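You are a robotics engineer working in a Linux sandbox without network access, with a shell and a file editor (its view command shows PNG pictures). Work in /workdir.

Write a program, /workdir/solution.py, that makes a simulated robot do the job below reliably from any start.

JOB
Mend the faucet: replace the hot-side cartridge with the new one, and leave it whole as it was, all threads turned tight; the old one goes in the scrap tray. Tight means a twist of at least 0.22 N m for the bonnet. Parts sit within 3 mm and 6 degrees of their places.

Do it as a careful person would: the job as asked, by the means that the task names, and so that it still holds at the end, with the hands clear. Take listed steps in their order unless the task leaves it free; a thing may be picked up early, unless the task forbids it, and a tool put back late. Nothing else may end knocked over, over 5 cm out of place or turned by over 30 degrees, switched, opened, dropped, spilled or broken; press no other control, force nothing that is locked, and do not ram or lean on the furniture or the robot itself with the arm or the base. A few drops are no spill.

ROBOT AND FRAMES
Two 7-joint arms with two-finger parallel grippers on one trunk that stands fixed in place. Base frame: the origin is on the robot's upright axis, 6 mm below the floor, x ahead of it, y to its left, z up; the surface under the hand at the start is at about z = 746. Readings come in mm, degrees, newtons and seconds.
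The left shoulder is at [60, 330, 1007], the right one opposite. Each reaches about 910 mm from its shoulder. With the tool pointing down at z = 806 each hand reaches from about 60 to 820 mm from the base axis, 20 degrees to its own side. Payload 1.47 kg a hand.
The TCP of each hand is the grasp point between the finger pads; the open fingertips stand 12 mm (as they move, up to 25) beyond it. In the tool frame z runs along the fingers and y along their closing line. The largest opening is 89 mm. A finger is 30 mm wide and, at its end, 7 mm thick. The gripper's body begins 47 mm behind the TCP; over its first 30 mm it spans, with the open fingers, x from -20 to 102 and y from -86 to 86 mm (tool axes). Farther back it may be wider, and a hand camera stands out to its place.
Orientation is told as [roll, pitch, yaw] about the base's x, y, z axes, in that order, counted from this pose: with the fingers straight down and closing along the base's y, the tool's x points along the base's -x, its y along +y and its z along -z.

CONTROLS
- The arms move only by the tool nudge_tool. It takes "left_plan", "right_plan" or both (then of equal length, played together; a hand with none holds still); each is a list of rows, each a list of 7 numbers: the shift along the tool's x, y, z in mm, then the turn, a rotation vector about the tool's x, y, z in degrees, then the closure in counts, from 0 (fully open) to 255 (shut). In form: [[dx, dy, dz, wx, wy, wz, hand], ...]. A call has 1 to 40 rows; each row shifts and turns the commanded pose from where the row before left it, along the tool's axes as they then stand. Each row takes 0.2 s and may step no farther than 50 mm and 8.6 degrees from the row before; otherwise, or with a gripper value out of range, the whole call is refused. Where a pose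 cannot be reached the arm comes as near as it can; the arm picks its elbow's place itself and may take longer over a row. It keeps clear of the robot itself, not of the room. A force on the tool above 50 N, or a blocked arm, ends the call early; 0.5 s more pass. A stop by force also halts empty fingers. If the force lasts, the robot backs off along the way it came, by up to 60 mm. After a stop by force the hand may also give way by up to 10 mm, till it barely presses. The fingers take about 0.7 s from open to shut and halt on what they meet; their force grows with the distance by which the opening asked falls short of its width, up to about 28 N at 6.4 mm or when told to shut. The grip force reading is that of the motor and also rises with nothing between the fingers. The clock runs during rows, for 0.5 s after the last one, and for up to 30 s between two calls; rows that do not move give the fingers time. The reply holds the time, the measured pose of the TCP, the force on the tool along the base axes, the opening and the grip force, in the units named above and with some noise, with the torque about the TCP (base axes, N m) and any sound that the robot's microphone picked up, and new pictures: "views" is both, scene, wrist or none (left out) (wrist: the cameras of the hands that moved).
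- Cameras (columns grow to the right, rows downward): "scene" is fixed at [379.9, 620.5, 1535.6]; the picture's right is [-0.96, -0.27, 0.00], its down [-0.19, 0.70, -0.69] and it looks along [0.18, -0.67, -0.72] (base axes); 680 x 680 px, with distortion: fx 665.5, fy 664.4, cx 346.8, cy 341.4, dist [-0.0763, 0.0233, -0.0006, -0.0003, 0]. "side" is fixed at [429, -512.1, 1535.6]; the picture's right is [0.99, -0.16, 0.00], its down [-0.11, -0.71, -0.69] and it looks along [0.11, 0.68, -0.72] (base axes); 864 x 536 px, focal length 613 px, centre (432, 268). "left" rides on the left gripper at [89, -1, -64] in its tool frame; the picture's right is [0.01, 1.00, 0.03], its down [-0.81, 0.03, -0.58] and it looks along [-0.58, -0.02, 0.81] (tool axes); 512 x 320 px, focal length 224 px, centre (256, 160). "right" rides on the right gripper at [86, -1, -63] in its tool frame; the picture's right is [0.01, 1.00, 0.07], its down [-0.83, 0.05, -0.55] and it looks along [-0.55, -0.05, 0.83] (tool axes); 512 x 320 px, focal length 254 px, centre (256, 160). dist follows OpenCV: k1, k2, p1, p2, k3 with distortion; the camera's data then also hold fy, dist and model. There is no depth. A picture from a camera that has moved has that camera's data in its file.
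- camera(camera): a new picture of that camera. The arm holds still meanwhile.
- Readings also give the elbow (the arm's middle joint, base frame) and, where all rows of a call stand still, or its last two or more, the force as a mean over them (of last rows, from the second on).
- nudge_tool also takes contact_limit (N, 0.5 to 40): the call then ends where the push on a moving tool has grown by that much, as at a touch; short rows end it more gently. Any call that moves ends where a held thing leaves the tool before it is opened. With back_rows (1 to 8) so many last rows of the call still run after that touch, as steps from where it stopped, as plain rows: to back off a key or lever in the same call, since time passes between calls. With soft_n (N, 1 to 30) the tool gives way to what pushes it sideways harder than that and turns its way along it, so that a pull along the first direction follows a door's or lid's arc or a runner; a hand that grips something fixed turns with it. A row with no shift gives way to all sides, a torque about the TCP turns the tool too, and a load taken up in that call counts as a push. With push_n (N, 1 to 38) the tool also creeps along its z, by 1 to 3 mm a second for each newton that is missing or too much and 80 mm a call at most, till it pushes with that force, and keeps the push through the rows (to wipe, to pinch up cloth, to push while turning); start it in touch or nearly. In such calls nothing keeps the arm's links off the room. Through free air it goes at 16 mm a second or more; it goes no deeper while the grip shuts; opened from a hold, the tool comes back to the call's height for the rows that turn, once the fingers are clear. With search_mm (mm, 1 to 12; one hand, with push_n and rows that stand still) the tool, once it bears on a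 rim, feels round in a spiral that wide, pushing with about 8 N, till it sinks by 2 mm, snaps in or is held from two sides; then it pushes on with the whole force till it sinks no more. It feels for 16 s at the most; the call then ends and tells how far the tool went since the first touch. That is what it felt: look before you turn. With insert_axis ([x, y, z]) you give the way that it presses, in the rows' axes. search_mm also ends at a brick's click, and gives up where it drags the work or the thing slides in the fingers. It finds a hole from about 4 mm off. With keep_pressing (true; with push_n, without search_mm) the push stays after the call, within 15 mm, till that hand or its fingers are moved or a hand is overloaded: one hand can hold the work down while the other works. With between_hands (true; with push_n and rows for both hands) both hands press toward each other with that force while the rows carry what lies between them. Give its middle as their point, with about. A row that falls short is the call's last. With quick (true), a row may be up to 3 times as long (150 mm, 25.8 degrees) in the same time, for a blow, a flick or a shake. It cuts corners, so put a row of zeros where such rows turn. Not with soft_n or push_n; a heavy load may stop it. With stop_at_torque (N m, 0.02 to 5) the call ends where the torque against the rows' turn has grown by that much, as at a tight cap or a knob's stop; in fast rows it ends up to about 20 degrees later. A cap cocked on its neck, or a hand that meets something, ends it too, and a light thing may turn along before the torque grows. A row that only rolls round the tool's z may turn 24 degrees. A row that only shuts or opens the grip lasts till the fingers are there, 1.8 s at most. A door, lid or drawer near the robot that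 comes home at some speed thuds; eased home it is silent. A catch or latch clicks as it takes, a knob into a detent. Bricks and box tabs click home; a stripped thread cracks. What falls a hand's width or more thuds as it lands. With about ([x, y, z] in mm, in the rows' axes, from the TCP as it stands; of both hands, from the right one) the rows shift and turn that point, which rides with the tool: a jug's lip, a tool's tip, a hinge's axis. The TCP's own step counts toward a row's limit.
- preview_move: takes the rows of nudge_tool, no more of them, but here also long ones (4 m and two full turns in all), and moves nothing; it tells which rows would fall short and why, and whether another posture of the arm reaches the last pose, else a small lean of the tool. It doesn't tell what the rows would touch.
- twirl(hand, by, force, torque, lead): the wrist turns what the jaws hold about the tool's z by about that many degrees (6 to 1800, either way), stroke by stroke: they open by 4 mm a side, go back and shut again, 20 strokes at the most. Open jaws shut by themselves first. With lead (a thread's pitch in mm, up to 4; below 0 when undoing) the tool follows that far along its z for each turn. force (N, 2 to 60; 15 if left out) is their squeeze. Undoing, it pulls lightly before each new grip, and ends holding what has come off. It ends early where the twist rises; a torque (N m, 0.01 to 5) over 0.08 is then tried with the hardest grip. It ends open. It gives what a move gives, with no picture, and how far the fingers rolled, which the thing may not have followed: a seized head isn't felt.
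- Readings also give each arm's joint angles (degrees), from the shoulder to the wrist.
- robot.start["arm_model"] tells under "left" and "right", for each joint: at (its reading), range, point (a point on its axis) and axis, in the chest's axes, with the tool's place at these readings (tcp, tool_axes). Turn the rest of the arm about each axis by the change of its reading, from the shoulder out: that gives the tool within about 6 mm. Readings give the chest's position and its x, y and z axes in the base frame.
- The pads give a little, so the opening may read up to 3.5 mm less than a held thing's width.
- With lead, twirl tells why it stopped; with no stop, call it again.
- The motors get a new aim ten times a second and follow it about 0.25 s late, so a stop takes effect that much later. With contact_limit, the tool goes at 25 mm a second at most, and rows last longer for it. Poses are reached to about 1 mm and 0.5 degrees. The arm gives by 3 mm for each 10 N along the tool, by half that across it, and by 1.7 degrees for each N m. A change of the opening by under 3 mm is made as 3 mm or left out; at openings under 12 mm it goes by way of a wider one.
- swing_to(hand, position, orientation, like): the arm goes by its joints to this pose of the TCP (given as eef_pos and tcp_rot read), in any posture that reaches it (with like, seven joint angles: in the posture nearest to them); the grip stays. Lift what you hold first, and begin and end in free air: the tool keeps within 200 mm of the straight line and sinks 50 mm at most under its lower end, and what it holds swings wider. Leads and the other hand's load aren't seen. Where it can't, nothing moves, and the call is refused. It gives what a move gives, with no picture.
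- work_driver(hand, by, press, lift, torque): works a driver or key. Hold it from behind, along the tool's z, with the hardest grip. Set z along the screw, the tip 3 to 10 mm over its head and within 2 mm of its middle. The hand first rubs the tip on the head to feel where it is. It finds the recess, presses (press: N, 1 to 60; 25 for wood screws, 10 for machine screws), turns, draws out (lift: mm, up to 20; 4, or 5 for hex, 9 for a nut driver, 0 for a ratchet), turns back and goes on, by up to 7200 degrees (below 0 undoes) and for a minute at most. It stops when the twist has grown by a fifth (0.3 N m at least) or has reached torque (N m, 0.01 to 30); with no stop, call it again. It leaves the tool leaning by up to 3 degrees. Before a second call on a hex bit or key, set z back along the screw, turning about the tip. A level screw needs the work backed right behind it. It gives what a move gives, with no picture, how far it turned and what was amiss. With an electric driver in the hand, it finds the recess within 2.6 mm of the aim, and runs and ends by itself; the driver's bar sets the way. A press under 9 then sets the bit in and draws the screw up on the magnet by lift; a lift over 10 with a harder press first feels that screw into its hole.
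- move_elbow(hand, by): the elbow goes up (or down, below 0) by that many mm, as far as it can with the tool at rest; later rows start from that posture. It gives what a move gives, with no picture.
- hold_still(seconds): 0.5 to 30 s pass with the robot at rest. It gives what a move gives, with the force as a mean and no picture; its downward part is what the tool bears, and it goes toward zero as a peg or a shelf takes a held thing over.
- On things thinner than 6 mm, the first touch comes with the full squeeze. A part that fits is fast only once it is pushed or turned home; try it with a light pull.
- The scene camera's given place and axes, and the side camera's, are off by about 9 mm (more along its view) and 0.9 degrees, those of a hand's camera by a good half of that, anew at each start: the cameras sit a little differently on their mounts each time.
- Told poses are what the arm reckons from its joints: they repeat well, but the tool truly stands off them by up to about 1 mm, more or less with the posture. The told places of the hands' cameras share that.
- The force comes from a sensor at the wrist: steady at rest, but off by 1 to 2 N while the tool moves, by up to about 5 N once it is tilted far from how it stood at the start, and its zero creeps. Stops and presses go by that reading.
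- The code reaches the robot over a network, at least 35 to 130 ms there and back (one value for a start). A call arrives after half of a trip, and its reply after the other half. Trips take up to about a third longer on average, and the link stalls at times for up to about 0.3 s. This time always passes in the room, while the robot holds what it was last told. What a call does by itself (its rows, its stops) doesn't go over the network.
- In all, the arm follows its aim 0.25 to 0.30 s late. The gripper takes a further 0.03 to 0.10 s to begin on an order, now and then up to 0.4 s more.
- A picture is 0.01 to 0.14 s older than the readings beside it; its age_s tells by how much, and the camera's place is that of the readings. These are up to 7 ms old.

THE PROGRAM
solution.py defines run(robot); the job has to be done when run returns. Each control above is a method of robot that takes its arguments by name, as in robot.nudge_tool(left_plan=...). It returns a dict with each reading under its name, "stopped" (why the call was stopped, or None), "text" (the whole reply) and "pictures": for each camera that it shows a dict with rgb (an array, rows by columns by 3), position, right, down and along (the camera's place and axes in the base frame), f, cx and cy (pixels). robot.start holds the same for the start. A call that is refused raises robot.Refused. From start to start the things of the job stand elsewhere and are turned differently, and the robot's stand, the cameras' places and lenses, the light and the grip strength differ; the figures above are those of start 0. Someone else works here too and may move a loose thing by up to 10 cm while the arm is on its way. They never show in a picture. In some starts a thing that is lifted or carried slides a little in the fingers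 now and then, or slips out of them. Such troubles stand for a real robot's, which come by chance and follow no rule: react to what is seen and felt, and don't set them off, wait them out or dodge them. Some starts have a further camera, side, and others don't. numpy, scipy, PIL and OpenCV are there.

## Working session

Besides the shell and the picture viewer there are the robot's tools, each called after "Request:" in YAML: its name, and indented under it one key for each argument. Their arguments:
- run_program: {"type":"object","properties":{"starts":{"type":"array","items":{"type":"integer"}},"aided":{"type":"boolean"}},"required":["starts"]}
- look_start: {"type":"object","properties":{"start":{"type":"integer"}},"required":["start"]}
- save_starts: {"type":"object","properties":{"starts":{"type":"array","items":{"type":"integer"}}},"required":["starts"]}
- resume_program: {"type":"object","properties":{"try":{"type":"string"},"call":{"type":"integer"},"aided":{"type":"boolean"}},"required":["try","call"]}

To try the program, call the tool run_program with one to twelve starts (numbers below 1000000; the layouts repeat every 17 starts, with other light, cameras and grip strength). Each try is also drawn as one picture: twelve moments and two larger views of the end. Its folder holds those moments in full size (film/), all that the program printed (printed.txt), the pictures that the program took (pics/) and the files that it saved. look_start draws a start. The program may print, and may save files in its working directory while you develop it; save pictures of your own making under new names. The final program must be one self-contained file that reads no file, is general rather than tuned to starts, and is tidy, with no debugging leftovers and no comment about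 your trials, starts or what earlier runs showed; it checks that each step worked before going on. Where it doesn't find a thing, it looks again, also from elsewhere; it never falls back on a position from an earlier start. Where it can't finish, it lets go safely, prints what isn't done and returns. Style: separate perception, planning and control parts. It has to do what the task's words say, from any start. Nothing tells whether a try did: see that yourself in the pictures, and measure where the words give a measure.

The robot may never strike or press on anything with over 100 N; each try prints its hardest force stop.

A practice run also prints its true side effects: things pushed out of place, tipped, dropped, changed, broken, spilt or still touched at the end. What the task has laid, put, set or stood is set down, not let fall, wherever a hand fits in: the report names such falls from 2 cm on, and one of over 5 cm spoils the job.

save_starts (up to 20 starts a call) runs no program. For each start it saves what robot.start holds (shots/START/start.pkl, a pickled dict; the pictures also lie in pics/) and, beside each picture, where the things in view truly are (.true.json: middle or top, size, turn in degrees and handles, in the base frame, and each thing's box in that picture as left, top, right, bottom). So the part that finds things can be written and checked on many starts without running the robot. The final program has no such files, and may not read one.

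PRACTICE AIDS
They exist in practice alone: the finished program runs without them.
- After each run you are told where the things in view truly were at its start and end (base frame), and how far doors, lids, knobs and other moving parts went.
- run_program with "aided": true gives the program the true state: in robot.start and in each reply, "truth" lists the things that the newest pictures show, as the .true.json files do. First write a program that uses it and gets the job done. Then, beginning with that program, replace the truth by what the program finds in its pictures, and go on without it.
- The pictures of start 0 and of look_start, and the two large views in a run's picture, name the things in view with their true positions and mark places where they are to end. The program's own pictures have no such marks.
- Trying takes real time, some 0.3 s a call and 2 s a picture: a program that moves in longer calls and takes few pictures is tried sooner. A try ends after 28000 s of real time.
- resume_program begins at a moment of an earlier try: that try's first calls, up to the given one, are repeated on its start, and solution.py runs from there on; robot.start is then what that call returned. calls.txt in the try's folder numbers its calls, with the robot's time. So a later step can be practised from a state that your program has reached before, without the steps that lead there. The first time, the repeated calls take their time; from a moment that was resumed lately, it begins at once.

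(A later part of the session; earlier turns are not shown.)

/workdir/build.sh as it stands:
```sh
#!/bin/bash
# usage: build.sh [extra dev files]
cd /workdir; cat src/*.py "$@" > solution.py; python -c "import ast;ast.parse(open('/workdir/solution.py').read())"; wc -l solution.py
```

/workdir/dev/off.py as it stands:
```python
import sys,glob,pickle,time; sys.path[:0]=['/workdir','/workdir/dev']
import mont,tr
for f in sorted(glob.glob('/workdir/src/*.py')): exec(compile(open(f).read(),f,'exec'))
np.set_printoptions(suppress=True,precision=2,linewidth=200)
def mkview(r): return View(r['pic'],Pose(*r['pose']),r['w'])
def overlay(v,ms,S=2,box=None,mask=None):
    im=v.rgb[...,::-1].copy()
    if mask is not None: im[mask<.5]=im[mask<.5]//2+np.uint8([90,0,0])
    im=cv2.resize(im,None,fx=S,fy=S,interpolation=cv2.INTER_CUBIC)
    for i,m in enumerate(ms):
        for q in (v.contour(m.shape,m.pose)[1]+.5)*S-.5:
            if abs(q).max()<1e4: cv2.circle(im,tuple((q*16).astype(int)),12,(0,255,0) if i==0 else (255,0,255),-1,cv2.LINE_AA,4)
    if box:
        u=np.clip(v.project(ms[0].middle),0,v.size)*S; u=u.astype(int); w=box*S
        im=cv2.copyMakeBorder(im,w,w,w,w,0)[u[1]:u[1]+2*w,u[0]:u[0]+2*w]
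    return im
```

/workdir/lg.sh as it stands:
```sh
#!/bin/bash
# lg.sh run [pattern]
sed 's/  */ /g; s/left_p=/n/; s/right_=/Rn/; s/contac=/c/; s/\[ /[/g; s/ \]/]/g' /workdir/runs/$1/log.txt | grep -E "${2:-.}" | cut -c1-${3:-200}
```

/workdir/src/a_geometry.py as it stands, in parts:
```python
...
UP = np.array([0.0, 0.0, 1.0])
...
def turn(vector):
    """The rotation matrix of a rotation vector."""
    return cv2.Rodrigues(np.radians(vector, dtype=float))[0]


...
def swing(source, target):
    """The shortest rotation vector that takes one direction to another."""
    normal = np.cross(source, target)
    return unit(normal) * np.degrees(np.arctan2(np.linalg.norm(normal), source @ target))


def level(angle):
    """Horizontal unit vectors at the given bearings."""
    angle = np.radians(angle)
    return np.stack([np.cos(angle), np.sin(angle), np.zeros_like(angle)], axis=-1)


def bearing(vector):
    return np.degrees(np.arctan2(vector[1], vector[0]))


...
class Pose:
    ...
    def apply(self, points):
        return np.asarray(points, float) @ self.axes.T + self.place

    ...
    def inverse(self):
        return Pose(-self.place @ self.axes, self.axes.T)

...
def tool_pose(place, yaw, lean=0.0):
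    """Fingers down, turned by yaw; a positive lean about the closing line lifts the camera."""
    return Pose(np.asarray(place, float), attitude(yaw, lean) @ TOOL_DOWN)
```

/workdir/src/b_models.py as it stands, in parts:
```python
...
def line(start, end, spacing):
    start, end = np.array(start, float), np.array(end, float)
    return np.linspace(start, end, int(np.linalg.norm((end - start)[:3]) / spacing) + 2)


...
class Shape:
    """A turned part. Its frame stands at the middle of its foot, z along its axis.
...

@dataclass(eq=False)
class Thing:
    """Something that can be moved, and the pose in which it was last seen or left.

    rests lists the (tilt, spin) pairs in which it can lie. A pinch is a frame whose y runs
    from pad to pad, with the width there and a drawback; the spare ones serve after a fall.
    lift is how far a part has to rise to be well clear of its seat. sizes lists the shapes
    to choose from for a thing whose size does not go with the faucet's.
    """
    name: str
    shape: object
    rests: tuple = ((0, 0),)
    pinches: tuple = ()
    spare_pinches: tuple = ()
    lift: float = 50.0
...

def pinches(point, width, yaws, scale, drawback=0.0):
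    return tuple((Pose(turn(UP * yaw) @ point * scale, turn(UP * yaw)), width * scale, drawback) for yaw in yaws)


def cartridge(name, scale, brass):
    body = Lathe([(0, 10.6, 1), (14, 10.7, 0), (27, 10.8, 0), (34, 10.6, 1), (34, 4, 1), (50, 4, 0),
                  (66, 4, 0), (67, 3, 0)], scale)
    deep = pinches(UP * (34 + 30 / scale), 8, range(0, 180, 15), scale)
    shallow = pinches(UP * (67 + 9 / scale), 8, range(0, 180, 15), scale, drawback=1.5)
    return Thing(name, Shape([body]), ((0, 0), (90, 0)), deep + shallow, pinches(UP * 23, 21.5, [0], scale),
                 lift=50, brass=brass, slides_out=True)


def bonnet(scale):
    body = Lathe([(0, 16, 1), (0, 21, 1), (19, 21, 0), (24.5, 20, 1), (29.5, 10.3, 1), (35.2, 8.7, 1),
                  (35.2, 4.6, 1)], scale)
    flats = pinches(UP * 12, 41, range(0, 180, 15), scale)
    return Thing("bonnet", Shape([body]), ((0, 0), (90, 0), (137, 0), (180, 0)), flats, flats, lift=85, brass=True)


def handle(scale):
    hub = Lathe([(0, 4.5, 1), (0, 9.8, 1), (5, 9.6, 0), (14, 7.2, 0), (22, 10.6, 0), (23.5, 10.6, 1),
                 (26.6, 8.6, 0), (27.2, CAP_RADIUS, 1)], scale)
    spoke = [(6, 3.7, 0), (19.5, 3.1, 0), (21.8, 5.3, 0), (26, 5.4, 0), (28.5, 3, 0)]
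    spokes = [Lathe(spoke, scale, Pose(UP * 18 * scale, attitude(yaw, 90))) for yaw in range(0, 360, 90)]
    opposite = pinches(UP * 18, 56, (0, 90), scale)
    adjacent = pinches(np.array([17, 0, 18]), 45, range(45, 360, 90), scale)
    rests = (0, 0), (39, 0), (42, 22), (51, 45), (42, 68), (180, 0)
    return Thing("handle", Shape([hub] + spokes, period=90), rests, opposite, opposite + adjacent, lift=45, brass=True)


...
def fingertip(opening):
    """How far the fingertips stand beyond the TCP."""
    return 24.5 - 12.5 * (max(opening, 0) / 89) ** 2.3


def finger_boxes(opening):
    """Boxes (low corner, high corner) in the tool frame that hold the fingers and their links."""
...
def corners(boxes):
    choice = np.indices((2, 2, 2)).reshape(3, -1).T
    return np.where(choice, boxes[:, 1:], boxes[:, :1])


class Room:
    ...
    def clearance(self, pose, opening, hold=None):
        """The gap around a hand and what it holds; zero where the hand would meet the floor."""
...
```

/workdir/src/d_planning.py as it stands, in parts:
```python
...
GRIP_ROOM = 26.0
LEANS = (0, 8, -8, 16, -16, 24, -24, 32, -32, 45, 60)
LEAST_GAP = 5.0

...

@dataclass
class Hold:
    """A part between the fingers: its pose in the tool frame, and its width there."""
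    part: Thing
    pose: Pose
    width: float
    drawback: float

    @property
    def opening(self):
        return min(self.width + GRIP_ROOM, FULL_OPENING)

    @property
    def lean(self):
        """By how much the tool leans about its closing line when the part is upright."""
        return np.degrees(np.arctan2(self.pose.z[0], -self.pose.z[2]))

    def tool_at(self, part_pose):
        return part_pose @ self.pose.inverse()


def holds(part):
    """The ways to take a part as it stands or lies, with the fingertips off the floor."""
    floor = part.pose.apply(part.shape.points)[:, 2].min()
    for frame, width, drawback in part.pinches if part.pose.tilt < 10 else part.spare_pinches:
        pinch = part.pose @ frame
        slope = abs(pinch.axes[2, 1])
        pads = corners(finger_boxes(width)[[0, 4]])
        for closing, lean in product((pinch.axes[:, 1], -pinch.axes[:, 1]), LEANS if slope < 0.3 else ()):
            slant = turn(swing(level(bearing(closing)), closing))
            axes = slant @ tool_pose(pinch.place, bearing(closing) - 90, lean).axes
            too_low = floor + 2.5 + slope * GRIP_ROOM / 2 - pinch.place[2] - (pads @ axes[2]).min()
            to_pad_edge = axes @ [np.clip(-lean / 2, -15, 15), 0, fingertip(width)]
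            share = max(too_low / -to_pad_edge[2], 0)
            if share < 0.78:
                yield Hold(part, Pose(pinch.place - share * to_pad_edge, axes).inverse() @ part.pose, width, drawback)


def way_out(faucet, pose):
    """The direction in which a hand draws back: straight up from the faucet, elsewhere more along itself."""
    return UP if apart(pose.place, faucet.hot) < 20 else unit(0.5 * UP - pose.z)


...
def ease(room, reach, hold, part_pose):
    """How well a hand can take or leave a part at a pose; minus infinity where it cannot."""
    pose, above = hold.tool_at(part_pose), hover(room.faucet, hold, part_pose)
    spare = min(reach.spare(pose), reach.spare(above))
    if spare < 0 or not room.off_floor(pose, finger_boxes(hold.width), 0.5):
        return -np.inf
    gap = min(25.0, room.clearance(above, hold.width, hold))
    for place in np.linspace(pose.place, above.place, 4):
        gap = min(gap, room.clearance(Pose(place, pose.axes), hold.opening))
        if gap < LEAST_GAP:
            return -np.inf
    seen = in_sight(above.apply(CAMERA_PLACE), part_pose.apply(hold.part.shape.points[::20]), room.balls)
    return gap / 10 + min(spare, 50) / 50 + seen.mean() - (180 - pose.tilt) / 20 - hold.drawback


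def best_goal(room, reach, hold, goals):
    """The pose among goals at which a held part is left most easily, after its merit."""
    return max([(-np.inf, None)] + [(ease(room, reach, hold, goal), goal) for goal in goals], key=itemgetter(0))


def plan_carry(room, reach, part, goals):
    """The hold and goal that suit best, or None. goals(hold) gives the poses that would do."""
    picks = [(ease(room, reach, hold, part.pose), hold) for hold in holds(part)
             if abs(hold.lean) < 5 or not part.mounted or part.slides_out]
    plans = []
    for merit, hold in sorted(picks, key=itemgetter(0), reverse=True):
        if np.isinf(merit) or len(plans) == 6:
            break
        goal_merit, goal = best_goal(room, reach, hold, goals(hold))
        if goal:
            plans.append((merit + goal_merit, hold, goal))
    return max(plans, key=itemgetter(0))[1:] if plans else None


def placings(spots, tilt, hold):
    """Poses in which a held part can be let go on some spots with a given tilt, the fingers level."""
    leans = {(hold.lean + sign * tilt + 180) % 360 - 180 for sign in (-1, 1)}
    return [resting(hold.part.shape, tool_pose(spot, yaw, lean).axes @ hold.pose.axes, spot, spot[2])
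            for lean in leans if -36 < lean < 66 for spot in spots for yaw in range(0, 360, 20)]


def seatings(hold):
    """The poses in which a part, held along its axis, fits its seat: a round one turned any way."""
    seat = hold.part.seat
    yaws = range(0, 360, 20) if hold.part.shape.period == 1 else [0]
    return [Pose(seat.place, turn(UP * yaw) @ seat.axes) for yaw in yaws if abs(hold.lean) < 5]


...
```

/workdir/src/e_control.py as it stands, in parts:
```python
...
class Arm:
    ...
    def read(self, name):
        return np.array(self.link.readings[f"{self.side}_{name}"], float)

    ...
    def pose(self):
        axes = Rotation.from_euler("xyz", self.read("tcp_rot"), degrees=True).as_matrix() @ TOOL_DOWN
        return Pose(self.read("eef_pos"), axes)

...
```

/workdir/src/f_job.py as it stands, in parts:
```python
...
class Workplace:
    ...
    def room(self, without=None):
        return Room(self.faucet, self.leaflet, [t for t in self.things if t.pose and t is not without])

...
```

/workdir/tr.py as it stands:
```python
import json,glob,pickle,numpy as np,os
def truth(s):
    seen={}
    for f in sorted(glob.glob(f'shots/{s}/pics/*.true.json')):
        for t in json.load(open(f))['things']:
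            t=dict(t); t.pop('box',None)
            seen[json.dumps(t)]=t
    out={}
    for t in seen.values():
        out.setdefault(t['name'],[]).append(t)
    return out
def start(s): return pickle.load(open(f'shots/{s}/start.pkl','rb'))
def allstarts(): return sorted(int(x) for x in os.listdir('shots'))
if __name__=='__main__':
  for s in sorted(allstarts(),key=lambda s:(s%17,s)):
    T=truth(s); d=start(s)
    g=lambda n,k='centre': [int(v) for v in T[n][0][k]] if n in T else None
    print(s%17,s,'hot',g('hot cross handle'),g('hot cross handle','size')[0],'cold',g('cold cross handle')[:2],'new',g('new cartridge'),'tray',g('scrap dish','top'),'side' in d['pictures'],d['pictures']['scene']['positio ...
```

```bash
cd /workdir && cat > dev/ed.py <<'EOF'
def sub(f,a,b,n=1):
    f={'a':'a_geometry','b':'b_models','c':'c_perception','d':'d_planning','e':'e_control','f':'f_job'}.get(f,f)
    f=f if '.' in f else f'/workdir/src/{f}.py'
    s=open(f).read(); assert s.count(a)==n,(f,a,s.count(a)); open(f,'w').write(s.replace(a,b))
EOF
python - <<'EOF'
exec(open('/workdir/dev/ed.py').read())
sub('b','''@dataclass(eq=False)
class Thing:''','''@dataclass
class Pinch:
    """A spot at which a part can be taken, in the part's frame, and the ways to come at it.

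    Turned by each of the yaws, the pads close along y on the point. The tool may lean about that line.
    """
    point: np.ndarray
    width: float
    yaws: range
    leans: tuple = (*range(-32, 33, 8), 45, 60)


@dataclass(eq=False)
class Thing:''')
sub('b',"""    rests lists the (tilt, spin) pairs in which it can lie. A pinch is a frame whose y runs
    from pad to pad, with the width there and a drawback; the spare ones serve after a fall.
""","""    rests lists the (tilt, spin) pairs in which it can lie. The pinches are in order of choice;
    the spare ones serve when it has fallen over.
""")
sub('b','''def pinches(point, width, yaws, scale, drawback=0.0):
    return tuple((Pose(turn(UP * yaw) @ point * scale, turn(UP * yaw)), width * scale, drawback) for yaw in yaws)


''','')
sub('b','''    deep = pinches(UP * (34 + 30 / scale), 8, range(0, 180, 15), scale)
    shallow = pinches(UP * (67 + 9 / scale), 8, range(0, 180, 15), scale, drawback=1.5)
    return Thing(name, Shape([body]), ((0, 0), (90, 0)), deep + shallow, pinches(UP * 23, 21.5, [0], scale),
''','''    stem = Pinch(UP * (34 * scale + 30), 8 * scale, range(0, 180, 15))
    stem_end = Pinch(UP * (67 * scale + 10), 8 * scale, range(0, 180, 4), tuple(range(-36, 37, 2)))
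    waist = Pinch(UP * 23 * scale, 21.5 * scale, range(1))
    return Thing(name, Shape([body]), ((0, 0), (90, 0)), (stem, stem_end), (waist,),
''')
sub('b','''    flats = pinches(UP * 12, 41, range(0, 180, 15), scale)
    return Thing("bonnet", Shape([body]), ((0, 0), (90, 0), (137, 0), (180, 0)), flats, flats, lift=85, brass=True)''',
'''    wall = Pinch(UP * 12 * scale, 41 * scale, range(0, 180, 15))
    return Thing("bonnet", Shape([body]), ((0, 0), (90, 0), (137, 0), (180, 0)), (wall,), (wall,), lift=85, brass=True)''')
sub('b','''    opposite = pinches(UP * 18, 56, (0, 90), scale)
    adjacent = pinches(np.array([17, 0, 18]), 45, range(45, 360, 90), scale)
''','''    opposite = Pinch(UP * 18 * scale, 56 * scale, range(0, 180, 90))
    adjacent = Pinch(np.array([17, 0, 18]) * scale, 45 * scale, range(45, 360, 90))
''')
sub('b','''rests, opposite, opposite + adjacent, lift=45, brass=True)''','''rests, (opposite,), (opposite, adjacent),
                 lift=45, brass=True)''')
sub('d',"LEANS = (0, 8, -8, 16, -16, 24, -24, 32, -32, 45, 60)\n","")
sub('d',"LEAST_GAP = 5.0","LEAST_GAP = 3.0")
sub('d',"    drawback: float\n","")
sub('d'," - hold.drawback","")
s=open('/workdir/src/d_planning.py').read()
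a=s.index('def holds(part)'); b=s.index('def way_out')
s=s[:a]+'''def holds(part, pinch):
    """The ways to take a part by a pinch as it stands or lies, with the fingertips off the floor."""
    floor = part.pose.apply(part.shape.points)[:, 2].min()
    pads = corners(finger_boxes(pinch.width)[[0, 4]])
    for yaw, sign in product(pinch.yaws, (1, -1)):
        turned = part.pose @ Pose(np.zeros(3), turn(UP * yaw))
        point, closing = turned.apply(pinch.point), sign * turned.axes[:, 1]
        slope, slant = abs(closing[2]), turn(swing(level(bearing(closing)), closing))
        for lean in pinch.leans if slope < 0.3 else ():
            axes = slant @ tool_pose(point, bearing(closing) - 90, lean).axes
            too_low = floor + 2.5 + slope * GRIP_ROOM / 2 - point[2] - (pads @ axes[2]).min()
            to_pad_edge = axes @ [np.clip(-lean / 2, -15, 15), 0, fingertip(pinch.width)]
            share = max(too_low / -to_pad_edge[2], 0)
            if share < 0.78:
                yield Hold(part, Pose(point - share * to_pad_edge, axes).inverse() @ part.pose, pinch.width)


'''+s[b:]
a=s.index('    picks = [(ease'); b=s.index('def placings')
s=s[:a]+'''    for pinch in part.pinches if part.pose.tilt < 10 else part.spare_pinches:
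        picks = [(ease(room, reach, hold, part.pose), hold) for hold in holds(part, pinch)
                 if hold.is_straight or not part.mounted or part.slides_out]
        plans = []
        for merit, hold in sorted(picks, key=itemgetter(0), reverse=True):
            if np.isinf(merit) or len(plans) == 6:
                break
            goal_merit, goal = best_goal(room, reach, hold, goals(hold))
            if goal:
                plans.append((merit + goal_merit, hold, goal))
        if plans:
            return max(plans, key=itemgetter(0))[1:]
    return None


'''+s[b:]
s=s.replace('''    def tool_at(self''','''    @property
    def is_straight(self):
        return abs(self.lean) < 1.5

    def tool_at(self''').replace("for yaw in yaws if abs(hold.lean) < 5]","for yaw in yaws if hold.is_straight]")
s=s.replace('''    gap = min(25.0, room.clearance(above, hold.width, hold))
    for place in np.linspace(pose.place, above.place, 4):
        gap = min(gap, room.clearance(Pose(place, pose.axes), hold.opening))
        if gap < LEAST_GAP:
            return -np.inf
''','''    passes = [(Pose(place, pose.axes), hold.opening) for place in np.linspace(pose.place, above.place, 4)]
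    gap = 25.0
    for hand in passes + [(above, hold.width, hold)]:
        gap = min(gap, room.clearance(*hand))
        if gap < LEAST_GAP:
            return -np.inf
''')
open('/workdir/src/d_planning.py','w').write(s)
EOF
python tr.py | grep -E "^(12|2|9|0|16) "
```

```text
0 0 hot [634, 226, 912] 60 cold [646, 14] new [479, 150, 782] tray [540, -120, 750] True [ 379  620 1535] 224 254
0 17 hot [634, 226, 912] 60 cold [646, 15] new [479, 150, 782] tray [540, -120, 750] True [ 405 -365 1608] 240 231
0 34 hot [634, 226, 912] 60 cold [646, 14] new [479, 150, 782] tray [540, -120, 750] True [ 267  682 1423] 258 253
2 2 hot [658, 94, 881] 55 cold [652, -98] new [724, -32, 763] tray [548, -210, 735] True [ 184 -978 1497] 237 258
2 19 hot [658, 94, 881] 55 cold [652, -98] new [724, -32, 763] tray [548, -210, 735] True [ 422 -547 1541] 270 265
2 36 hot [658, 94, 881] 55 cold [652, -98] new [724, -32, 763] tray [548, -210, 735] True [ -121 -1166  1767] 233 271
9 9 hot [685, 360, 900] 59 cold [670, 155] new [523, 566, 774] tray [563, 236, 743] True [ 116 -451 1675] 230 264
9 26 hot [685, 360, 900] 59 cold [670, 155] new [523, 566, 774] tray [563, 236, 743] True [ 323  780 1562] 256 261
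12 12 hot [671, 149, 898] 60 cold [661, -59] new [733, -30, 769] tray [526, -34, 738] True [ 387 -487 1514] 226 233
12 29 hot [671, 149, 898] 60 cold [661, -59] new [733, -30, 769] tray [526, -34, 738] True [ 380 -620 1426] 239 217
12 46 hot [671, 149, 898] 60 cold [661, -60] new [733, -30, 769] tray [526, -34, 738] True [ 268 -588 1345] 223 243
16 16 hot [660, 184, 902] 62 cold [649, -33] new [490, 42, 768] tray [530, -153, 736] True [  46  573 1656] 268 255
16 33 hot [659, 185, 902] 62 cold [649, -32] new [490, 43, 768] tray [530, -153, 736] True [ 370 -624 1384] 249 220
```

Request:
save_starts:
  starts: [63,80,97,114,131,148,165,182,53,70,87,104,43,60,77]

```text
shots/63: start.pkl, pics/000_scene.true.json, pics/000_right.true.json, pics/000_left.true.json, pics/000_side.true.json
shots/80: start.pkl, pics/000_scene.true.json, pics/000_right.true.json, pics/000_left.true.json, pics/000_side.true.json
shots/97: start.pkl, pics/000_scene.true.json, pics/000_right.true.json, pics/000_left.true.json, pics/000_side.true.json
shots/114: start.pkl, pics/000_scene.true.json, pics/000_right.true.json, pics/000_left.true.json, pics/000_side.true.json
shots/131: start.pkl, pics/000_scene.true.json, pics/000_right.true.json, pics/000_left.true.json, pics/000_side.true.json
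shots/148: start.pkl, pics/000_scene.true.json, pics/000_right.true.json, pics/000_left.true.json, pics/000_side.true.json
shots/165: start.pkl, pics/000_scene.true.json, pics/000_right.true.json, pics/000_left.true.json, pics/000_side.true.json
shots/182: start.pkl, pics/000_scene.true.json, pics/000_right.true.json, pics/000_left.true.json, pics/000_side.true.json
shots/53: start.pkl, pics/000_scene.true.json, pics/000_right.true.json, pics/000_left.true.json, pics/000_side.true.json
shots/70: start.pkl, pics/000_scene.true.json, pics/000_right.true.json, pics/000_left.true.json, pics/000_side.true.json
shots/87: start.pkl, pics/000_scene.true.json, pics/000_right.true.json, pics/000_left.true.json, pics/000_side.true.json
shots/104: start.pkl, pics/000_scene.true.json, pics/000_right.true.json, pics/000_left.true.json, pics/000_side.true.json
shots/43: start.pkl, pics/000_scene.true.json, pics/000_right.true.json, pics/000_left.true.json, pics/000_side.true.json
shots/60: start.pkl, pics/000_scene.true.json, pics/000_right.true.json, pics/000_left.true.json, pics/000_side.true.json
shots/77: start.pkl, pics/000_scene.true.json, pics/000_right.true.json, pics/000_left.true.json, pics/000_side.true.json
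```

```bash
cd /workdir && python tr.py | grep -E "^(12|2|9) " | cut -c1-100; python dev/t_plan.py | grep -E "^(0|2|9|12|16|10) "
```

```text
2 2 hot [658, 94, 881] 55 cold [652, -98] new [724, -32, 763] tray [548, -210, 735] True [ 184 -978 
2 19 hot [658, 94, 881] 55 cold [652, -98] new [724, -32, 763] tray [548, -210, 735] True [ 422 -547
2 36 hot [658, 94, 881] 55 cold [652, -98] new [724, -32, 763] tray [548, -210, 735] True [ -121 -11
2 53 hot [658, 94, 881] 55 cold [652, -98] new [724, -32, 763] tray [548, -210, 735] True [ 410 -531
2 70 hot [658, 94, 881] 55 cold [652, -98] new [724, -32, 763] tray [548, -210, 735] True [ 382 -685
2 87 hot [658, 94, 881] 55 cold [652, -98] new [724, -32, 763] tray [548, -210, 735] True [ 384  388
2 104 hot [658, 94, 881] 55 cold [652, -98] new [724, -32, 763] tray [548, -210, 735] True [  -15 -1
9 9 hot [685, 360, 900] 59 cold [670, 155] new [523, 566, 774] tray [563, 236, 743] True [ 116 -451 
9 26 hot [685, 360, 900] 59 cold [670, 155] new [523, 566, 774] tray [563, 236, 743] True [ 323  780
9 43 hot [685, 360, 900] 59 cold [670, 155] new [523, 566, 774] tray [563, 236, 743] True [ 308 -157
9 60 hot [685, 360, 900] 59 cold [670, 155] new [523, 566, 774] tray [563, 236, 743] True [ 133 1179
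9 77 hot [685, 360, 900] 59 cold [670, 155] new [523, 566, 774] tray [563, 236, 743] True [ 194 -581
12 12 hot [671, 149, 898] 60 cold [661, -59] new [733, -30, 769] tray [526, -34, 738] True [ 387 -48
12 29 hot [671, 149, 898] 60 cold [661, -59] new [733, -30, 769] tray [526, -34, 738] True [ 380 -62
12 46 hot [671, 149, 898] 60 cold [661, -60] new [733, -30, 769] tray [526, -34, 738] True [ 268 -58
12 63 hot [671, 149, 898] 60 cold [661, -59] new [733, -30, 769] tray [526, -34, 738] True [ 108  86
12 80 hot [671, 149, 898] 60 cold [661, -59] new [733, -30, 769] tray [526, -34, 738] True [ 191 -78
12 97 hot [671, 149, 898] 60 cold [661, -60] new [733, -30, 769] tray [526, -34, 738] True [ 253 -74
12 114 hot [671, 149, 898] 60 cold [661, -60] new [733, -30, 769] tray [526, -34, 738] True [ 158 -8
12 131 hot [671, 149, 898] 60 cold [661, -60] new [733, -30, 769] tray [526, -34, 738] True [ 353  6
12 148 hot [671, 149, 898] 60 cold [661, -59] new [733, -30, 769] tray [526, -34, 738] True [ 405  5
12 165 hot [671, 149, 898] 60 cold [661, -59] new [733, -30, 769] tray [526, -34, 738] True [ 311  5
12 182 hot [671, 149, 898] 60 cold [661, -60] new [733, -30, 769] tray [526, -34, 738] True [ 287 -6
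0 Traceback (most recent call last):
  File "/workdir/dev/t_plan.py", line 23, in <module>
    show(j,'H',j.handle,j.parkings(j.handle)); show(j,'B',j.bonnet,j.parkings(j.bonnet))
    ~~~~^^^^^^^^^^^^^^^^^^^^^^^^^^^^^^^^^^^^^
  File "/workdir/dev/t_plan.py", line 18, in show
    arm,h,g=p; print(tag,arm.side[0],'l%.0f'%h.lean+'*'*(h.drawback>0),'t%.0f'%g.tilt,'gap%.0f/%.0f'%tuple(j.place.room(part).clearance(h.tool_at(q),h.opening) for q in(part.pose,g)),'%.0fs'%(time.time()-t),end=' | ')
                                                         ^^^^^^^^^^
AttributeError: 'Hold' object has no attribute 'drawback'
```

```bash
cd /workdir && sed -i "s/'\*'\*(h.drawback>0)/'*'*int(h.width<10 and np.linalg.norm(h.pose.place)>70)/" dev/t_plan.py; python dev/t_plan.py | grep -E "^(0|2|9|12|16|10) "; ./build.sh dev/harness.py
```

```text
0 H l l0 t0 gap31/33 1s | B l l0 t0 gap10/49 2s | O l l0 t0 gap21/30 1s | N NONE 9s | Np l l-24 t0 gap17/54 2s | N l l-0 t0 gap58/21 1s | [True, True]
2 H l l0 t0 gap29/37 1s | B l l0 t0 gap16/42 1s | O l l8 t0 gap19/25 1s | N NONE 3s | Np l l10* t0 gap12/57 3s | N l l0 t0 gap41/20 1s | [True, True]
9 H l l0 t0 gap30/27 1s | B l l0 t0 gap13/31 1s | O l l-24 t0 gap17/8 3s | N l l0 t0 gap123/21 1s | [True, True]
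10 H l l0 t0 gap31/40 1s | B l l0 t0 gap12/40 1s | O l l32 t0 gap17/32 1s | N l l0 t0 gap26/21 1s | [True, True]
12 H l l0 t0 gap31/42 1s | B l l0 t0 gap12/31 1s | O l l0 t0 gap21/16 1s | N NONE 3s | Np l l-26* t0 gap8/52 3s | N l l0 t0 gap50/21 1s | [True, True]
16 H l l0 t0 gap32/37 1s | B l l0 t0 gap9/28 2s | O l l0 t0 gap21/31 1s | N l l0* t0 gap3/36 6s | [True, True]
1687 solution.py
```

Request:
run_program:
  starts: [12]
  aided: true

```text
start 12: the program ran to its end; ended at 285 s after 93 calls; force stops 0; side effects: none; picture: runs/018_start12/film.png
truly, at the start (base frame, mm): new cartridge middle [733.0, -30.0, 769.0], turned 43.0 degrees; bonnet middle [671.0, 149.0, 862.0], turned -167.0 degrees; hot cross handle middle [671.0, 149.0, 898.0], turned -93.0 degrees; bonnet middle [661.0, -59.0, 861.0], turned -93.0 degrees; cold cross handle middle [661.0, -59.0, 898.0], turned -93.0 degrees; scrap dish top [526.0, -34.0, 738.0], turned 58.0 degrees; scrap tray middle [526.0, -34.0, 746.0], turned 58.0 degrees
truly, at the end (base frame, mm): new cartridge middle [733.0, -30.0, 769.0], turned 43.0 degrees; bonnet middle [526.0, 284.0, 753.0], turned -162.0 degrees; hot cross handle middle [526.0, 185.0, 749.0], turned -121.0 degrees; bonnet middle [661.0, -59.0, 861.0], turned -93.0 degrees; cold cross handle middle [661.0, -59.0, 898.0], turned -93.0 degrees; hot-side cartridge middle [524.0, -38.0, 773.0], turned -73.0 degrees; scrap dish top [526.0, -34.0, 738.0], turned 58.0 degrees; dark slat middle [553.0, -409.0, 741.0], turned -176.0 degrees; dark slat middle [571.0, -488.0, 741.0], turned 177.0 degrees; dark slat middle [568.0, -534.0, 741.0], turned 177.0 degrees
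TROUBLE the left arm fell short of its aim | TROUBLE the left arm fell short of its aim | TROUBLE the left arm fell short of its aim | TROUBLE the left arm fell short of its aim | TROUBLE the left arm fell short of its aim | TROUBLE the left arm fell short of its aim | Stopped, because the left arm fell short of its aim. Not done: seat the new cartridge; screw the bonnet tight; press the handle on. | END real 231 s cpu 51
```

```bash
cd /workdir && ./lg.sh 018_start12 '.' 190 | grep -v " pic " | sed -n '/STEP find the new/,$p' | head -120
```

```text
STEP find the new cartridge
 * find_resting new cartridge [733.1 -29.9 769.3] tilt0 yaw-0 s0.59 b0.85 | [531.8 -555.7 745.6] tilt90 yaw-15 s0.47 b0.62 | [609.9 -514.3 745.6] tilt90 yaw-176 s0.45 b0.57 4.7s
#31 t64 views_from>travel>sweep n13 [725. -15.6 970.8] [0. 24.5 120.] F [-0.1 -0.1 0.2] Mz 0.02 w 0.0
#32 t65 views_from>travel>set_opening n1 [724.8 -16. 970.7] [0. 24.5 120.] F [-0.1 -0.4 -0.1] Mz 0.03 w 88.8
#34 t67 views_from>travel>sweep n7 [718.2 -24.1 971.9] [-0.2 25.3 159.7] F [0. 0. -0.1] Mz 0.02 w 88.8
 * find_resting new cartridge [732.8 -30.2 769.3] tilt0 yaw0 s0.48 b0.84 | [703.1 -44.8 770.7] tilt90 yaw85 s0.27 b0.60 | [713.6 -8.9 745.6] tilt90 yaw99 s-0.05 b0.34 0.8s
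STEP find the scrap tray
 * find_resting scrap tray [527.1 -30.3 756.2] tilt0 yaw58 s0.75 b0.03 | [563.6 -517.3 756.3] tilt0 yaw177 s0.69 b0.61 | [598.6 -495.5 756.3] tilt0 yaw87 s0.65 b0.59 4.3s
#36 t74 views_from>travel>sweep n8 [557.8 -57.5 899.] [0.3 0.2 140.1] F [0.2 0.3 0.1] Mz 0.0 w 88.8
#38 t77 views_from>travel>sweep n12 [506.6 -66.1 899.5] [-0.1 0. 59.9] F [0.2 0. -0.2] Mz -0.01 w 88.8
 * find_resting scrap tray [524.9 -38.6 756.2] tilt0 yaw58 s0.75 b0.03 | [499.8 -38.7 756.2] tilt0 yaw148 s0.40 b0.03 | [537.2 -66. 756.2] tilt0 yaw148 s0.32 b0.00 1.0s
STEP pull the handle off
 * plan_carry held[0. 0. 22.2] lean-0 goal[525.9 184.8 734.3] tilt0 0.7s
#40 t80 reach_for>travel>set_opening n1 [506.8 -66.1 899.5] [-0.1 0. 60.] F [0.1 0.1 -0.4] Mz -0.01 w 84.8
#41 t83 reach_for>travel>sweep n11 [670.6 149.8 950.8] [0.1 -0.1 88.] F [0.1 0.3 -0.2] Mz -0.01 w 84.8
#42 t86 reach_for>slide>feel n11 c5 [670.3 148.4 905.9] [0.1 -0.1 87.9] F [0.1 0. -0.3] Mz -0.01 w 84.8
#43 t87 pick>grip>set_opening n1 [670.6 148.4 906.1] [0. -0.1 88.] F [1.7 -0.3 0.] Mz -0.01 w 59.1
 * refine [670.8 148.9 897.7] tilt0 yaw-3 s0.53 d[-0.1 -0.2 0.] 0.0s
#45 t90 pick>slide>feel n11 c40 [670.9 148.4 951.5] [0.1 -0.1 87.9] F [0.1 0.2 -1.] Mz -0.01 w 59.1 heard: pop
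 T ('hot c', [671, 149, 943], -93, 0)
#46 t93 bring_over>travel>sweep n11 [525.1 184. 800.8] [0. 0. 60.] F [0.2 0.2 -1.2] Mz 0.0 w 59.1
 T ('hot c', [526, 185, 792], -121, 0)
 T ('hot c', [526, 185, 793], -121, 0)
 * fit_in_hand [525.5 184.4 792.3] tilt0 yaw-31 s0.58 d[0. -0. -0.1] 0.1s
#48 t95 put_aside>set_down>feel n7 c4 [525.3 184.5 771.5] [0. 0. 60.] F [0.4 -0.2 -1.] Mz 0.0 w 59.1
 T ('hot c', [526, 185, 763], -121, 0)
#49 t98 put_aside>set_down>feel n19 c3.5 [525.3 184.6 757.2] [0. 0. 60.] F [-0.1 0.1 0.2] Mz 0.0 w 59.1 TOUCH 12 
 T ('hot c', [526, 185, 749], -121, 0)
#50 t99 let_go>release>set_opening n1 [525.2 184.6 757.2] [0. 0. 60.] F [-0.2 0.1 -0.1] Mz 0.0 w 84.3
#51 t102 let_go>slide>feel n11 c8.0 [524.9 184.8 802.2] [0. 0. 60.] F [0. 0.2 -0.1] Mz -0.01 w 84.3
STEP unscrew the bonnet
 * plan_carry held[0. 0. 24.7] lean0 goal[525.9 284.8 734.3] tilt0 1.3s
#52 t104 reach_for>travel>set_opening n1 [524.8 184.7 802.1] [0.1 -0.5 60.] F [0. -0.1 -0.3] Mz -0.01 w 69.7
#53 t107 reach_for>travel>sweep n10 [671.2 150.1 951.1] [0. 0.3 74.9] F [0.3 -0.1 -0.3] Mz -0.01 w 69.7
#54 t111 reach_for>slide>feel n18 c5 [671. 149.2 866.6] [0. -0.2 75.3] F [0.2 0.2 -0.2] Mz 0.0 w 69.7
#55 t179 park>pick>twirl by=-900 lead=-2.2 force=28 torque=1.5 [670.7 149.4 876.2] [-0.3 -0.4 -104.9] F [-0.1 -0.1 -1.8] Mz 0.01 w 44.0 fingers rolled: -900.0 strokes: 6 stopped: it has come
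 T ('bonne', [671, 150, 871], 13, 1)
 T ('hot-s', [670, 149, 865], -93, 0)
 * fit_in_hand [670.7 149.4 870.6] tilt0 yaw-180 s0.48 d[0.1 -0. 0.7] 0.0s
#57 t180 pick>grip>set_opening n1 [670.6 149.4 876.] [-0.3 -0.4 -104.9] F [0.1 0. -1.8] Mz 0.01 w 44.0
 * refine [670.9 149.4 870.6] tilt0 yaw-180 s0.50 d[0.2 0. 0.] 0.0s
#59 t185 pick>slide>feel n19 c40 [671.4 149.4 961.4] [-0.3 -0.4 -104.9] F [0.2 -0.3 -1.6] Mz 0.0 w 44.0
 T ('bonne', [672, 150, 957], 13, 1)
#60 t192 bring_over>travel>sweep n30 [525.8 284.6 843.7] [0. 0.1 80.5] F [0.2 0.2 -1.4] Mz 0.0 w 44.0
 T ('bonne', [526, 284, 839], -162, 1)
 * fit_in_hand [525.6 284.6 838.3] tilt0 yaw5 s0.67 d[0.1 0. 0.] 0.0s
#62 t195 put_aside>set_down>feel n16 c4 [525.9 284.6 771.2] [0.1 0.1 80.] F [0.3 -0.2 -1.7] Mz 0.01 w 44.0
 T ('bonne', [526, 284, 767], -162, 0)
#63 t198 put_aside>set_down>feel n18 c3.5 [526.1 284.4 758.] [0. -0.4 79.9] F [-0.3 -0.3 -1.5] Mz 0.0 w 44.0 TOUCH 12 
 T ('bonne', [526, 284, 753], -162, 0)
#64 t199 let_go>release>set_opening n1 [526.1 284.4 758.1] [0. -0.4 79.9] F [0. 0. 0.3] Mz -0.01 w 68.9
#65 t204 let_go>slide>feel n18 c8.0 [526.2 284.2 842.9] [0. -0.4 79.9] F [0.1 0. -0.3] Mz -0.01 w 68.9
STEP put the old cartridge in the tray
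 * plan_carry held[0. 0. 65.5] lean0 goal[524.9 -38.6 738.2] tilt0 1.0s
#66 t206 reach_for>travel>set_opening n1 [526.1 284.3 842.8] [0. -0.4 79.9] F [0.1 0. 0.1] Mz 0.0 w 34.7
#67 t209 reach_for>travel>sweep n12 [669.8 148.5 945.8] [-0.1 0. 59.9] F [-0.2 -0.2 -0.1] Mz 0.01 w 34.7
#68 t212 reach_for>slide>feel n12 c5 [670.3 150.2 895.3] [-0.1 0. 59.9] F [0.1 -0.1 0.3] Mz -0.01 w 34.7
#69 t213 pick>grip>set_opening n1 [670.2 150.2 895.3] [-0.2 0. 59.9] F [-0.3 0.1 0.2] Mz 0.01 w 8.1
 T ('hot-s', [670, 150, 865], -93, 1)
 * refine [670.7 149.3 865.1] tilt0 yaw-0 s0.26 d[-0.2 0.1 0.] 0.0s
#71 t216 pick>slide>feel n12 c40 [670.6 149.6 944.8] [-0.1 0. 59.9] F [-0.3 -0.2 -0.4] Mz -0.01 w 8.1
 T ('hot-s', [670, 149, 915], -93, 0)
#72 t220 bring_over>travel>sweep n16 [523.8 -38.5 853.1] [-0.1 0.1 79.8] F [0.3 0.1 -1.] Mz 0.0 w 8.1
 T ('hot-s', [524, -39, 823], -73, 0)
 * fit_in_hand [524.5 -39.2 823.7] tilt0 yaw20 s0.50 d[-0. 0. 0.8] 0.0s
 * refine [524.3 -38.4 756.1] tilt0 yaw58 s0.69 d[-0. 0. -0.1] 0.0s
 * confirm scrap tray True [524.3 -38.4 756.1] tilt0 yaw58 s0.69 0.0s
#74 t222 scrap>set_down>feel n9 c4 [524. -37.7 816.3] [-0.1 0.1 79.8] F [0.2 -0.1 -0.9] Mz -0.01 w 8.1
 T ('hot-s', [524, -38, 786], -73, 0)
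#75 t225 scrap>set_down>feel n19 c3.5 [524.2 -37.3 803.7] [-0.1 0.1 79.8] F [0.3 0.1 0.5] Mz 0.0 w 8.1 TOUCH 12 
 T ('hot-s', [524, -38, 773], -73, 0)
#76 t226 let_go>release>set_opening n1 [524.2 -37.3 803.7] [-0.1 0.1 79.8] F [0.1 0.2 0.5] Mz 0.0 w 33.9
#77 t229 let_go>slide>feel n12 c8.0 [523.9 -37.2 854.] [-0.2 0.1 79.8] F [0.1 0.1 0.1] Mz 0.0 w 33.9
#78 t231 views_from>travel>sweep n6 [502.4 -77.7 903.2] [-0.1 -0.3 60.2] F [0. 0.1 -0.2] Mz 0.0 w 33.9
#79 t232 views_from>travel>set_opening n1 [502.6 -77.4 903.] [-0.1 -0.3 60.2] F [0.1 0.2 0.1] Mz 0.0 w 88.8
#81 t236 views_from>travel>sweep n14 [566. -53.1 904.6] [-0.2 -0.2 160.3] F [0.6 0.2 -0.1] Mz 0.0 w 88.8
 * refine [525.3 -38.2 756.1] tilt0 yaw58 s0.72 d[0. 0. -0.1] 0.0s
 * confirm scrap tray True [525.3 -38.2 756.1] tilt0 yaw58 s0.72 0.1s
 * refine [524. -38.1 773.3] tilt0 yaw20 s0.58 d[-0. -0. 0.] 0.0s
 * confirm old cartridge True [524. -38.1 773.3] tilt0 yaw20 s0.58 0.0s
STEP seat the new cartridge
 * plan_carry None 1.3s
 * plan_carry None 1.5s
 * plan_carry held[35.1 -0. 71.9] lean-26 goal[425.9 184.8 734.3] tilt0 2.6s
#83 t243 reach_for>travel>set_opening n1 [566. -53.3 904.3] [-0.2 -0.2 160.2] F [0.3 -0.1 0.] Mz -0.01 w 34.7
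#84 t244 reach_for>travel>sweep n22 [566.2 -52.3 927.9] [0.2 0.1 160.4] F [0. -0.3 0.5] Mz 0.0 w 34.7 left hand out of reach, approached as far as the arm can: row 1 (row 1: joint 1 at its e
TROUBLE the left arm fell short of its aim
#85 t245 attempt>recover>feel n7 c40 [566.8 -50.7 933.4] [0.1 0. 160.4] F [0.2 0.2 0.2] Mz -0.01 w 34.7 left hand out of reach, approached as far as the arm can: row 2 (row 2: joint 1 at its
STEP seat the new cartridge
 * plan_carry None 1.2s
 * plan_carry None 1.4s
 * plan_carry held[35.1 -0. 71.9] lean-26 goal[425.9 184.8 734.3] tilt0 2.6s
#86 t251 reach_for>travel>sweep n21 [568.1 -49.5 940.] [0.1 0. 160.9] F [0.1 -0.2 0.1] Mz 0.01 w 34.7 left hand out of reach, approached as far as the arm can: row 1 (row 1: joint 1 at its e
TROUBLE the left arm fell short of its aim
#87 t252 attempt>recover>feel n5 c40 [569.3 -46.9 952.1] [0.5 0.5 160.9] F [-0.2 -0.1 0.1] Mz 0.0 w 34.7
STEP seat the new cartridge
 * plan_carry None 1.2s
 * plan_carry None 1.4s
 * plan_carry held[35.1 -0. 71.9] lean-26 goal[425.9 184.8 734.3] tilt0 2.6s
#88 t258 reach_for>travel>sweep n21 [569.3 -46.8 956.3] [0.5 0.5 161.4] F [0.1 0.4 -0.1] Mz -0.01 w 34.7 left hand out of reach, approached as far as the arm can: row 1 (row 1: joint 1 at it
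TROUBLE the left arm fell short of its aim
#89 t260 attempt>recover>feel n2 c40 [569.2 -46.9 957.2] [0.5 0.5 161.4] F [0.2 0.3 -0.1] Mz -0.01 w 34.7
STEP seat the new cartridge
 * plan_carry None 1.3s
 * plan_carry None 1.4s
 * plan_carry held[35.1 -0. 71.9] lean-26 goal[425.9 184.8 734.3] tilt0 2.5s
#90 t266 reach_for>travel>sweep n21 [569.6 -45.8 960.1] [0.5 0.5 161.4] F [0.2 0. 0.1] Mz -0.02 w 34.7 left hand out of reach, approached as far as the arm can: row 1 (row 1: joint 1 at its 
TROUBLE the left arm fell short of its aim
STEP seat the new cartridge
 * plan_carry None 1.1s
 * plan_carry None 1.4s
 * plan_carry held[35.1 -0. 71.9] lean-26 goal[425.9 184.8 734.3] tilt0 2.5s
#91 t272 reach_for>travel>sweep n21 [570. -45. 964.2] [0.5 0.5 161.4] F [0.3 0.2 0.] Mz -0.02 w 34.7 left hand out of reach, approached as far as the arm can: row 1 (row 1: joint 1 at its en
TROUBLE the left arm fell short of its aim
STEP seat the new cartridge
 * plan_carry None 1.2s
 * plan_carry None 1.4s
 * plan_carry held[35.1 -0. 71.9] lean-26 goal[425.9 184.8 734.3] tilt0 2.5s
#92 t280 reach_for>travel>sweep n21 [701.7 -10.7 969.8] [5.9 -22.7 -101.6] F [0.5 0.5 0.3] Mz -0.01 w 34.7 left hand out of reach, approached as far as the arm can: row 15 (row 15: joint 1 a
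TROUBLE the left arm fell short of its aim
```

```bash
cd /workdir && grep -E "^#(84|85|92|93) " runs/018_start12/log.txt; ls runs/018_start12; sed -n '80,86p;92,93p' runs/018_start12/calls.txt | cut -c1-300; cat dev/arm0.py; python -c "
import tr,numpy as np
m=tr.start(12)['arm_model']
for s in m:
  print(s,m[s])"
```

```text
#84 t244 reach_for>travel>sweep left_p=22 [566.2 -52.3 927.9] [  0.2   0.1 160.4] F [ 0.  -0.3  0.5] Mz 0.0 w 34.7 left hand out of reach, approached as far as the arm can: row 1 (row 1: joint 1 at its end (1 is at the should
#85 t245 attempt>recover>feel left_p=7 contac=40 [566.8 -50.7 933.4] [  0.1   0.  160.4] F [0.2 0.2 0.2] Mz -0.01 w 34.7 left hand out of reach, approached as far as the arm can: row 2 (row 2: joint 1 at its end (1 is at the should
#92 t280 reach_for>travel>sweep left_p=21 [701.7 -10.7 969.8] [   5.9  -22.7 -101.6] F [0.5 0.5 0.3] Mz -0.01 w 34.7 left hand out of reach, approached as far as the arm can: row 15 (row 15: joint 1 at its end (1 is at the shou
#93 t285 attempt>rest_arms>sweep left_p=19 [ 321.4  470.5 1108.6] [ -0.3   0.2 -44.2] F [0.3 0.  0.1] Mz -0.01 w 34.7
calls.txt
film
film.png
log.txt
pics
printed.txt
rec.pkl
solution.py
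80 232.5 s camera
81 235.9 s nudge_tool
82 236.0 s camera
83 242.8 s nudge_tool
84 243.6 s nudge_tool
85 244.6 s nudge_tool
86 250.8 s nudge_tool
92 280.4 s nudge_tool
93 285.0 s nudge_tool
import pickle
class Arm:
    def __init__(s,rig,side):
        s.rig,s.side=rig,side; s.sign=1 if side=='left' else -1; s.shoulder=np.array([60,330*s.sign,1007.]); s.closure=0; s.aim=s.pose
    def read(s,n): return np.array(s.rig.last[f'{s.side}_{n}'],float)
    @property
    def pose(s): return Pose(s.read('eef_pos'),Rotation.from_euler('xyz',s.read('tcp_rot'),degrees=True).as_matrix()@TOOL_DOWN)
    def split(s,pose):
        lean=swing(-UP,pose.z); yaw=bearing(-(turn(-lean)@pose.axes)[:,0]); head=bearing(pose.place-s.shoulder)
        return np.r_[pose.place,lean,head+s.sign*((s.sign*(yaw-head)+15)%360-15)]
    def move(s,goal,step=35,still=0,tag='',**k):
        a,b=s.split(s.aim),s.split(goal); d=b-a
        n=int(max(1,np.ceil(np.linalg.norm(d[:3])/step),np.ceil(np.linalg.norm(d[3:])/7.5)))
        rows=[];prev=s.aim
        for v in np.linspace(a,b,n+1)[1:]:
            p=Pose(v[:3],turn(v[3:6])@turn(UP*v[6])@TOOL_DOWN); r=prev.inverse()@p; rows.append([*r.place,*turn_vector(r.axes)]); prev=p
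        rows+=[[0]*6]*still; s.aim=goal
        for i in range(0,len(rows),40):
            o=s.play(rows[i:i+40],tag,**k)
            if o['stopped']: break
        return o
    def play(s,rows,tag='',**k):
        o=s.rig.last=s.rig.r.nudge_tool(**{s.side+'_plan':[[*map(float,r),s.closure] for r in rows]},**k)
        extra=[l[:75] for l in o['text'].split('\n') if not l.startswith(('left_','right_','chest','time_s')) and 'joints allow' not in l]
        if tag or extra: print(tag,o['time_s'],s.read('eef_pos'),'err',(s.pose.place-s.aim.place).round(1),'F',s.read('force'),'M',s.read('moment'),'w',s.read('gripper_width'),extra,[(t['centre'],t['yaw'],t['tilt']) for t in o.get('truth',[]) if t['name'] in WATCH])
        if o['stopped'] or 'out of reach' in o['text'] or 'push_n' in k: s.aim=s.pose
        return o
    def grip(s,c): s.closure=c; return s.play([[0]*6],'grip' if c==255 else '')
class Rig: pass
WATCH=['hot cross handle','hot-side cartridge']
left {'at': [94.08, -38.66, -51.97, 114.48, -29.47, 91.5, -131.72], 'range': [[-175.0, 175.0], [-116.0, 118.0], [-175.0, 175.0], [-3.0, 181.0], [-175.0, 175.0], [-95.0, 178.0], [-175.0, 175.0]], 'point': [[60.0, 330.0, 0.0], [60.0, 330.0, 0.0], [73.0, 512.6, 228.8], [112.5, 484.5, 249.0], [367.7, 255.7, 325.6], [367.7, 255.7, 325.6], [418.2, 198.9, 228.6]], 'axis': [[0.0, 0.0, -1.0], [0.9975, -0.0712, 0.0], [-0.0445, -0.6232, -0.7808], [0.6584, 0.5696, -0.4921], [-0.6654, 0.746, -0.0268], [0.7463, 0.6656, -0.0004], [-0.0001, 0.0007, 1.0]], 'slides': [False, False, False, False, False, False, False], 'tcp': [418.3, 198.8, 78.8], 'tool_axes': [[-1.0, -0.0002, -0.0001], [-0.0002, 1.0, -0.0007], [0.0001, -0.0007, -1.0]]}
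right {'at': [57.17, -25.22, -19.91, 120.7, -8.46, 83.32, -139.96], 'range': [[-175.0, 175.0], [-116.0, 118.0], [-175.0, 175.0], [-3.0, 181.0], [-175.0, 175.0], [-95.0, 178.0], [-175.0, 175.0]], 'point': [[60.0, -330.0, 0.0], [60.0, -330.0, 0.0], [-7.7, -434.9, 265.1], [31.5, -407.1, 286.1], [306.2, -191.3, 322.1], [306.2, -191.3, 322.1], [364.4, -142.5, 225.0]], 'axis': [[0.0, 0.0, 1.0], [-0.8403, 0.5422, 0.0], [-0.231, -0.358, 0.9047], [-0.623, 0.7687, 0.1451], [0.7606, 0.6386, -0.1173], [-0.6431, 0.7658, -0.001], [-0.0001, -0.0014, -1.0]], 'slides': [False, False, False, False, False, False, False], 'tcp': [364.4, -142.7, 75.2], 'tool_axes': [[-1.0, 0.0002, 0.0001], [0.0002, 1.0, -0.0014], [-0.0001, -0.0014, -1.0]]}
```

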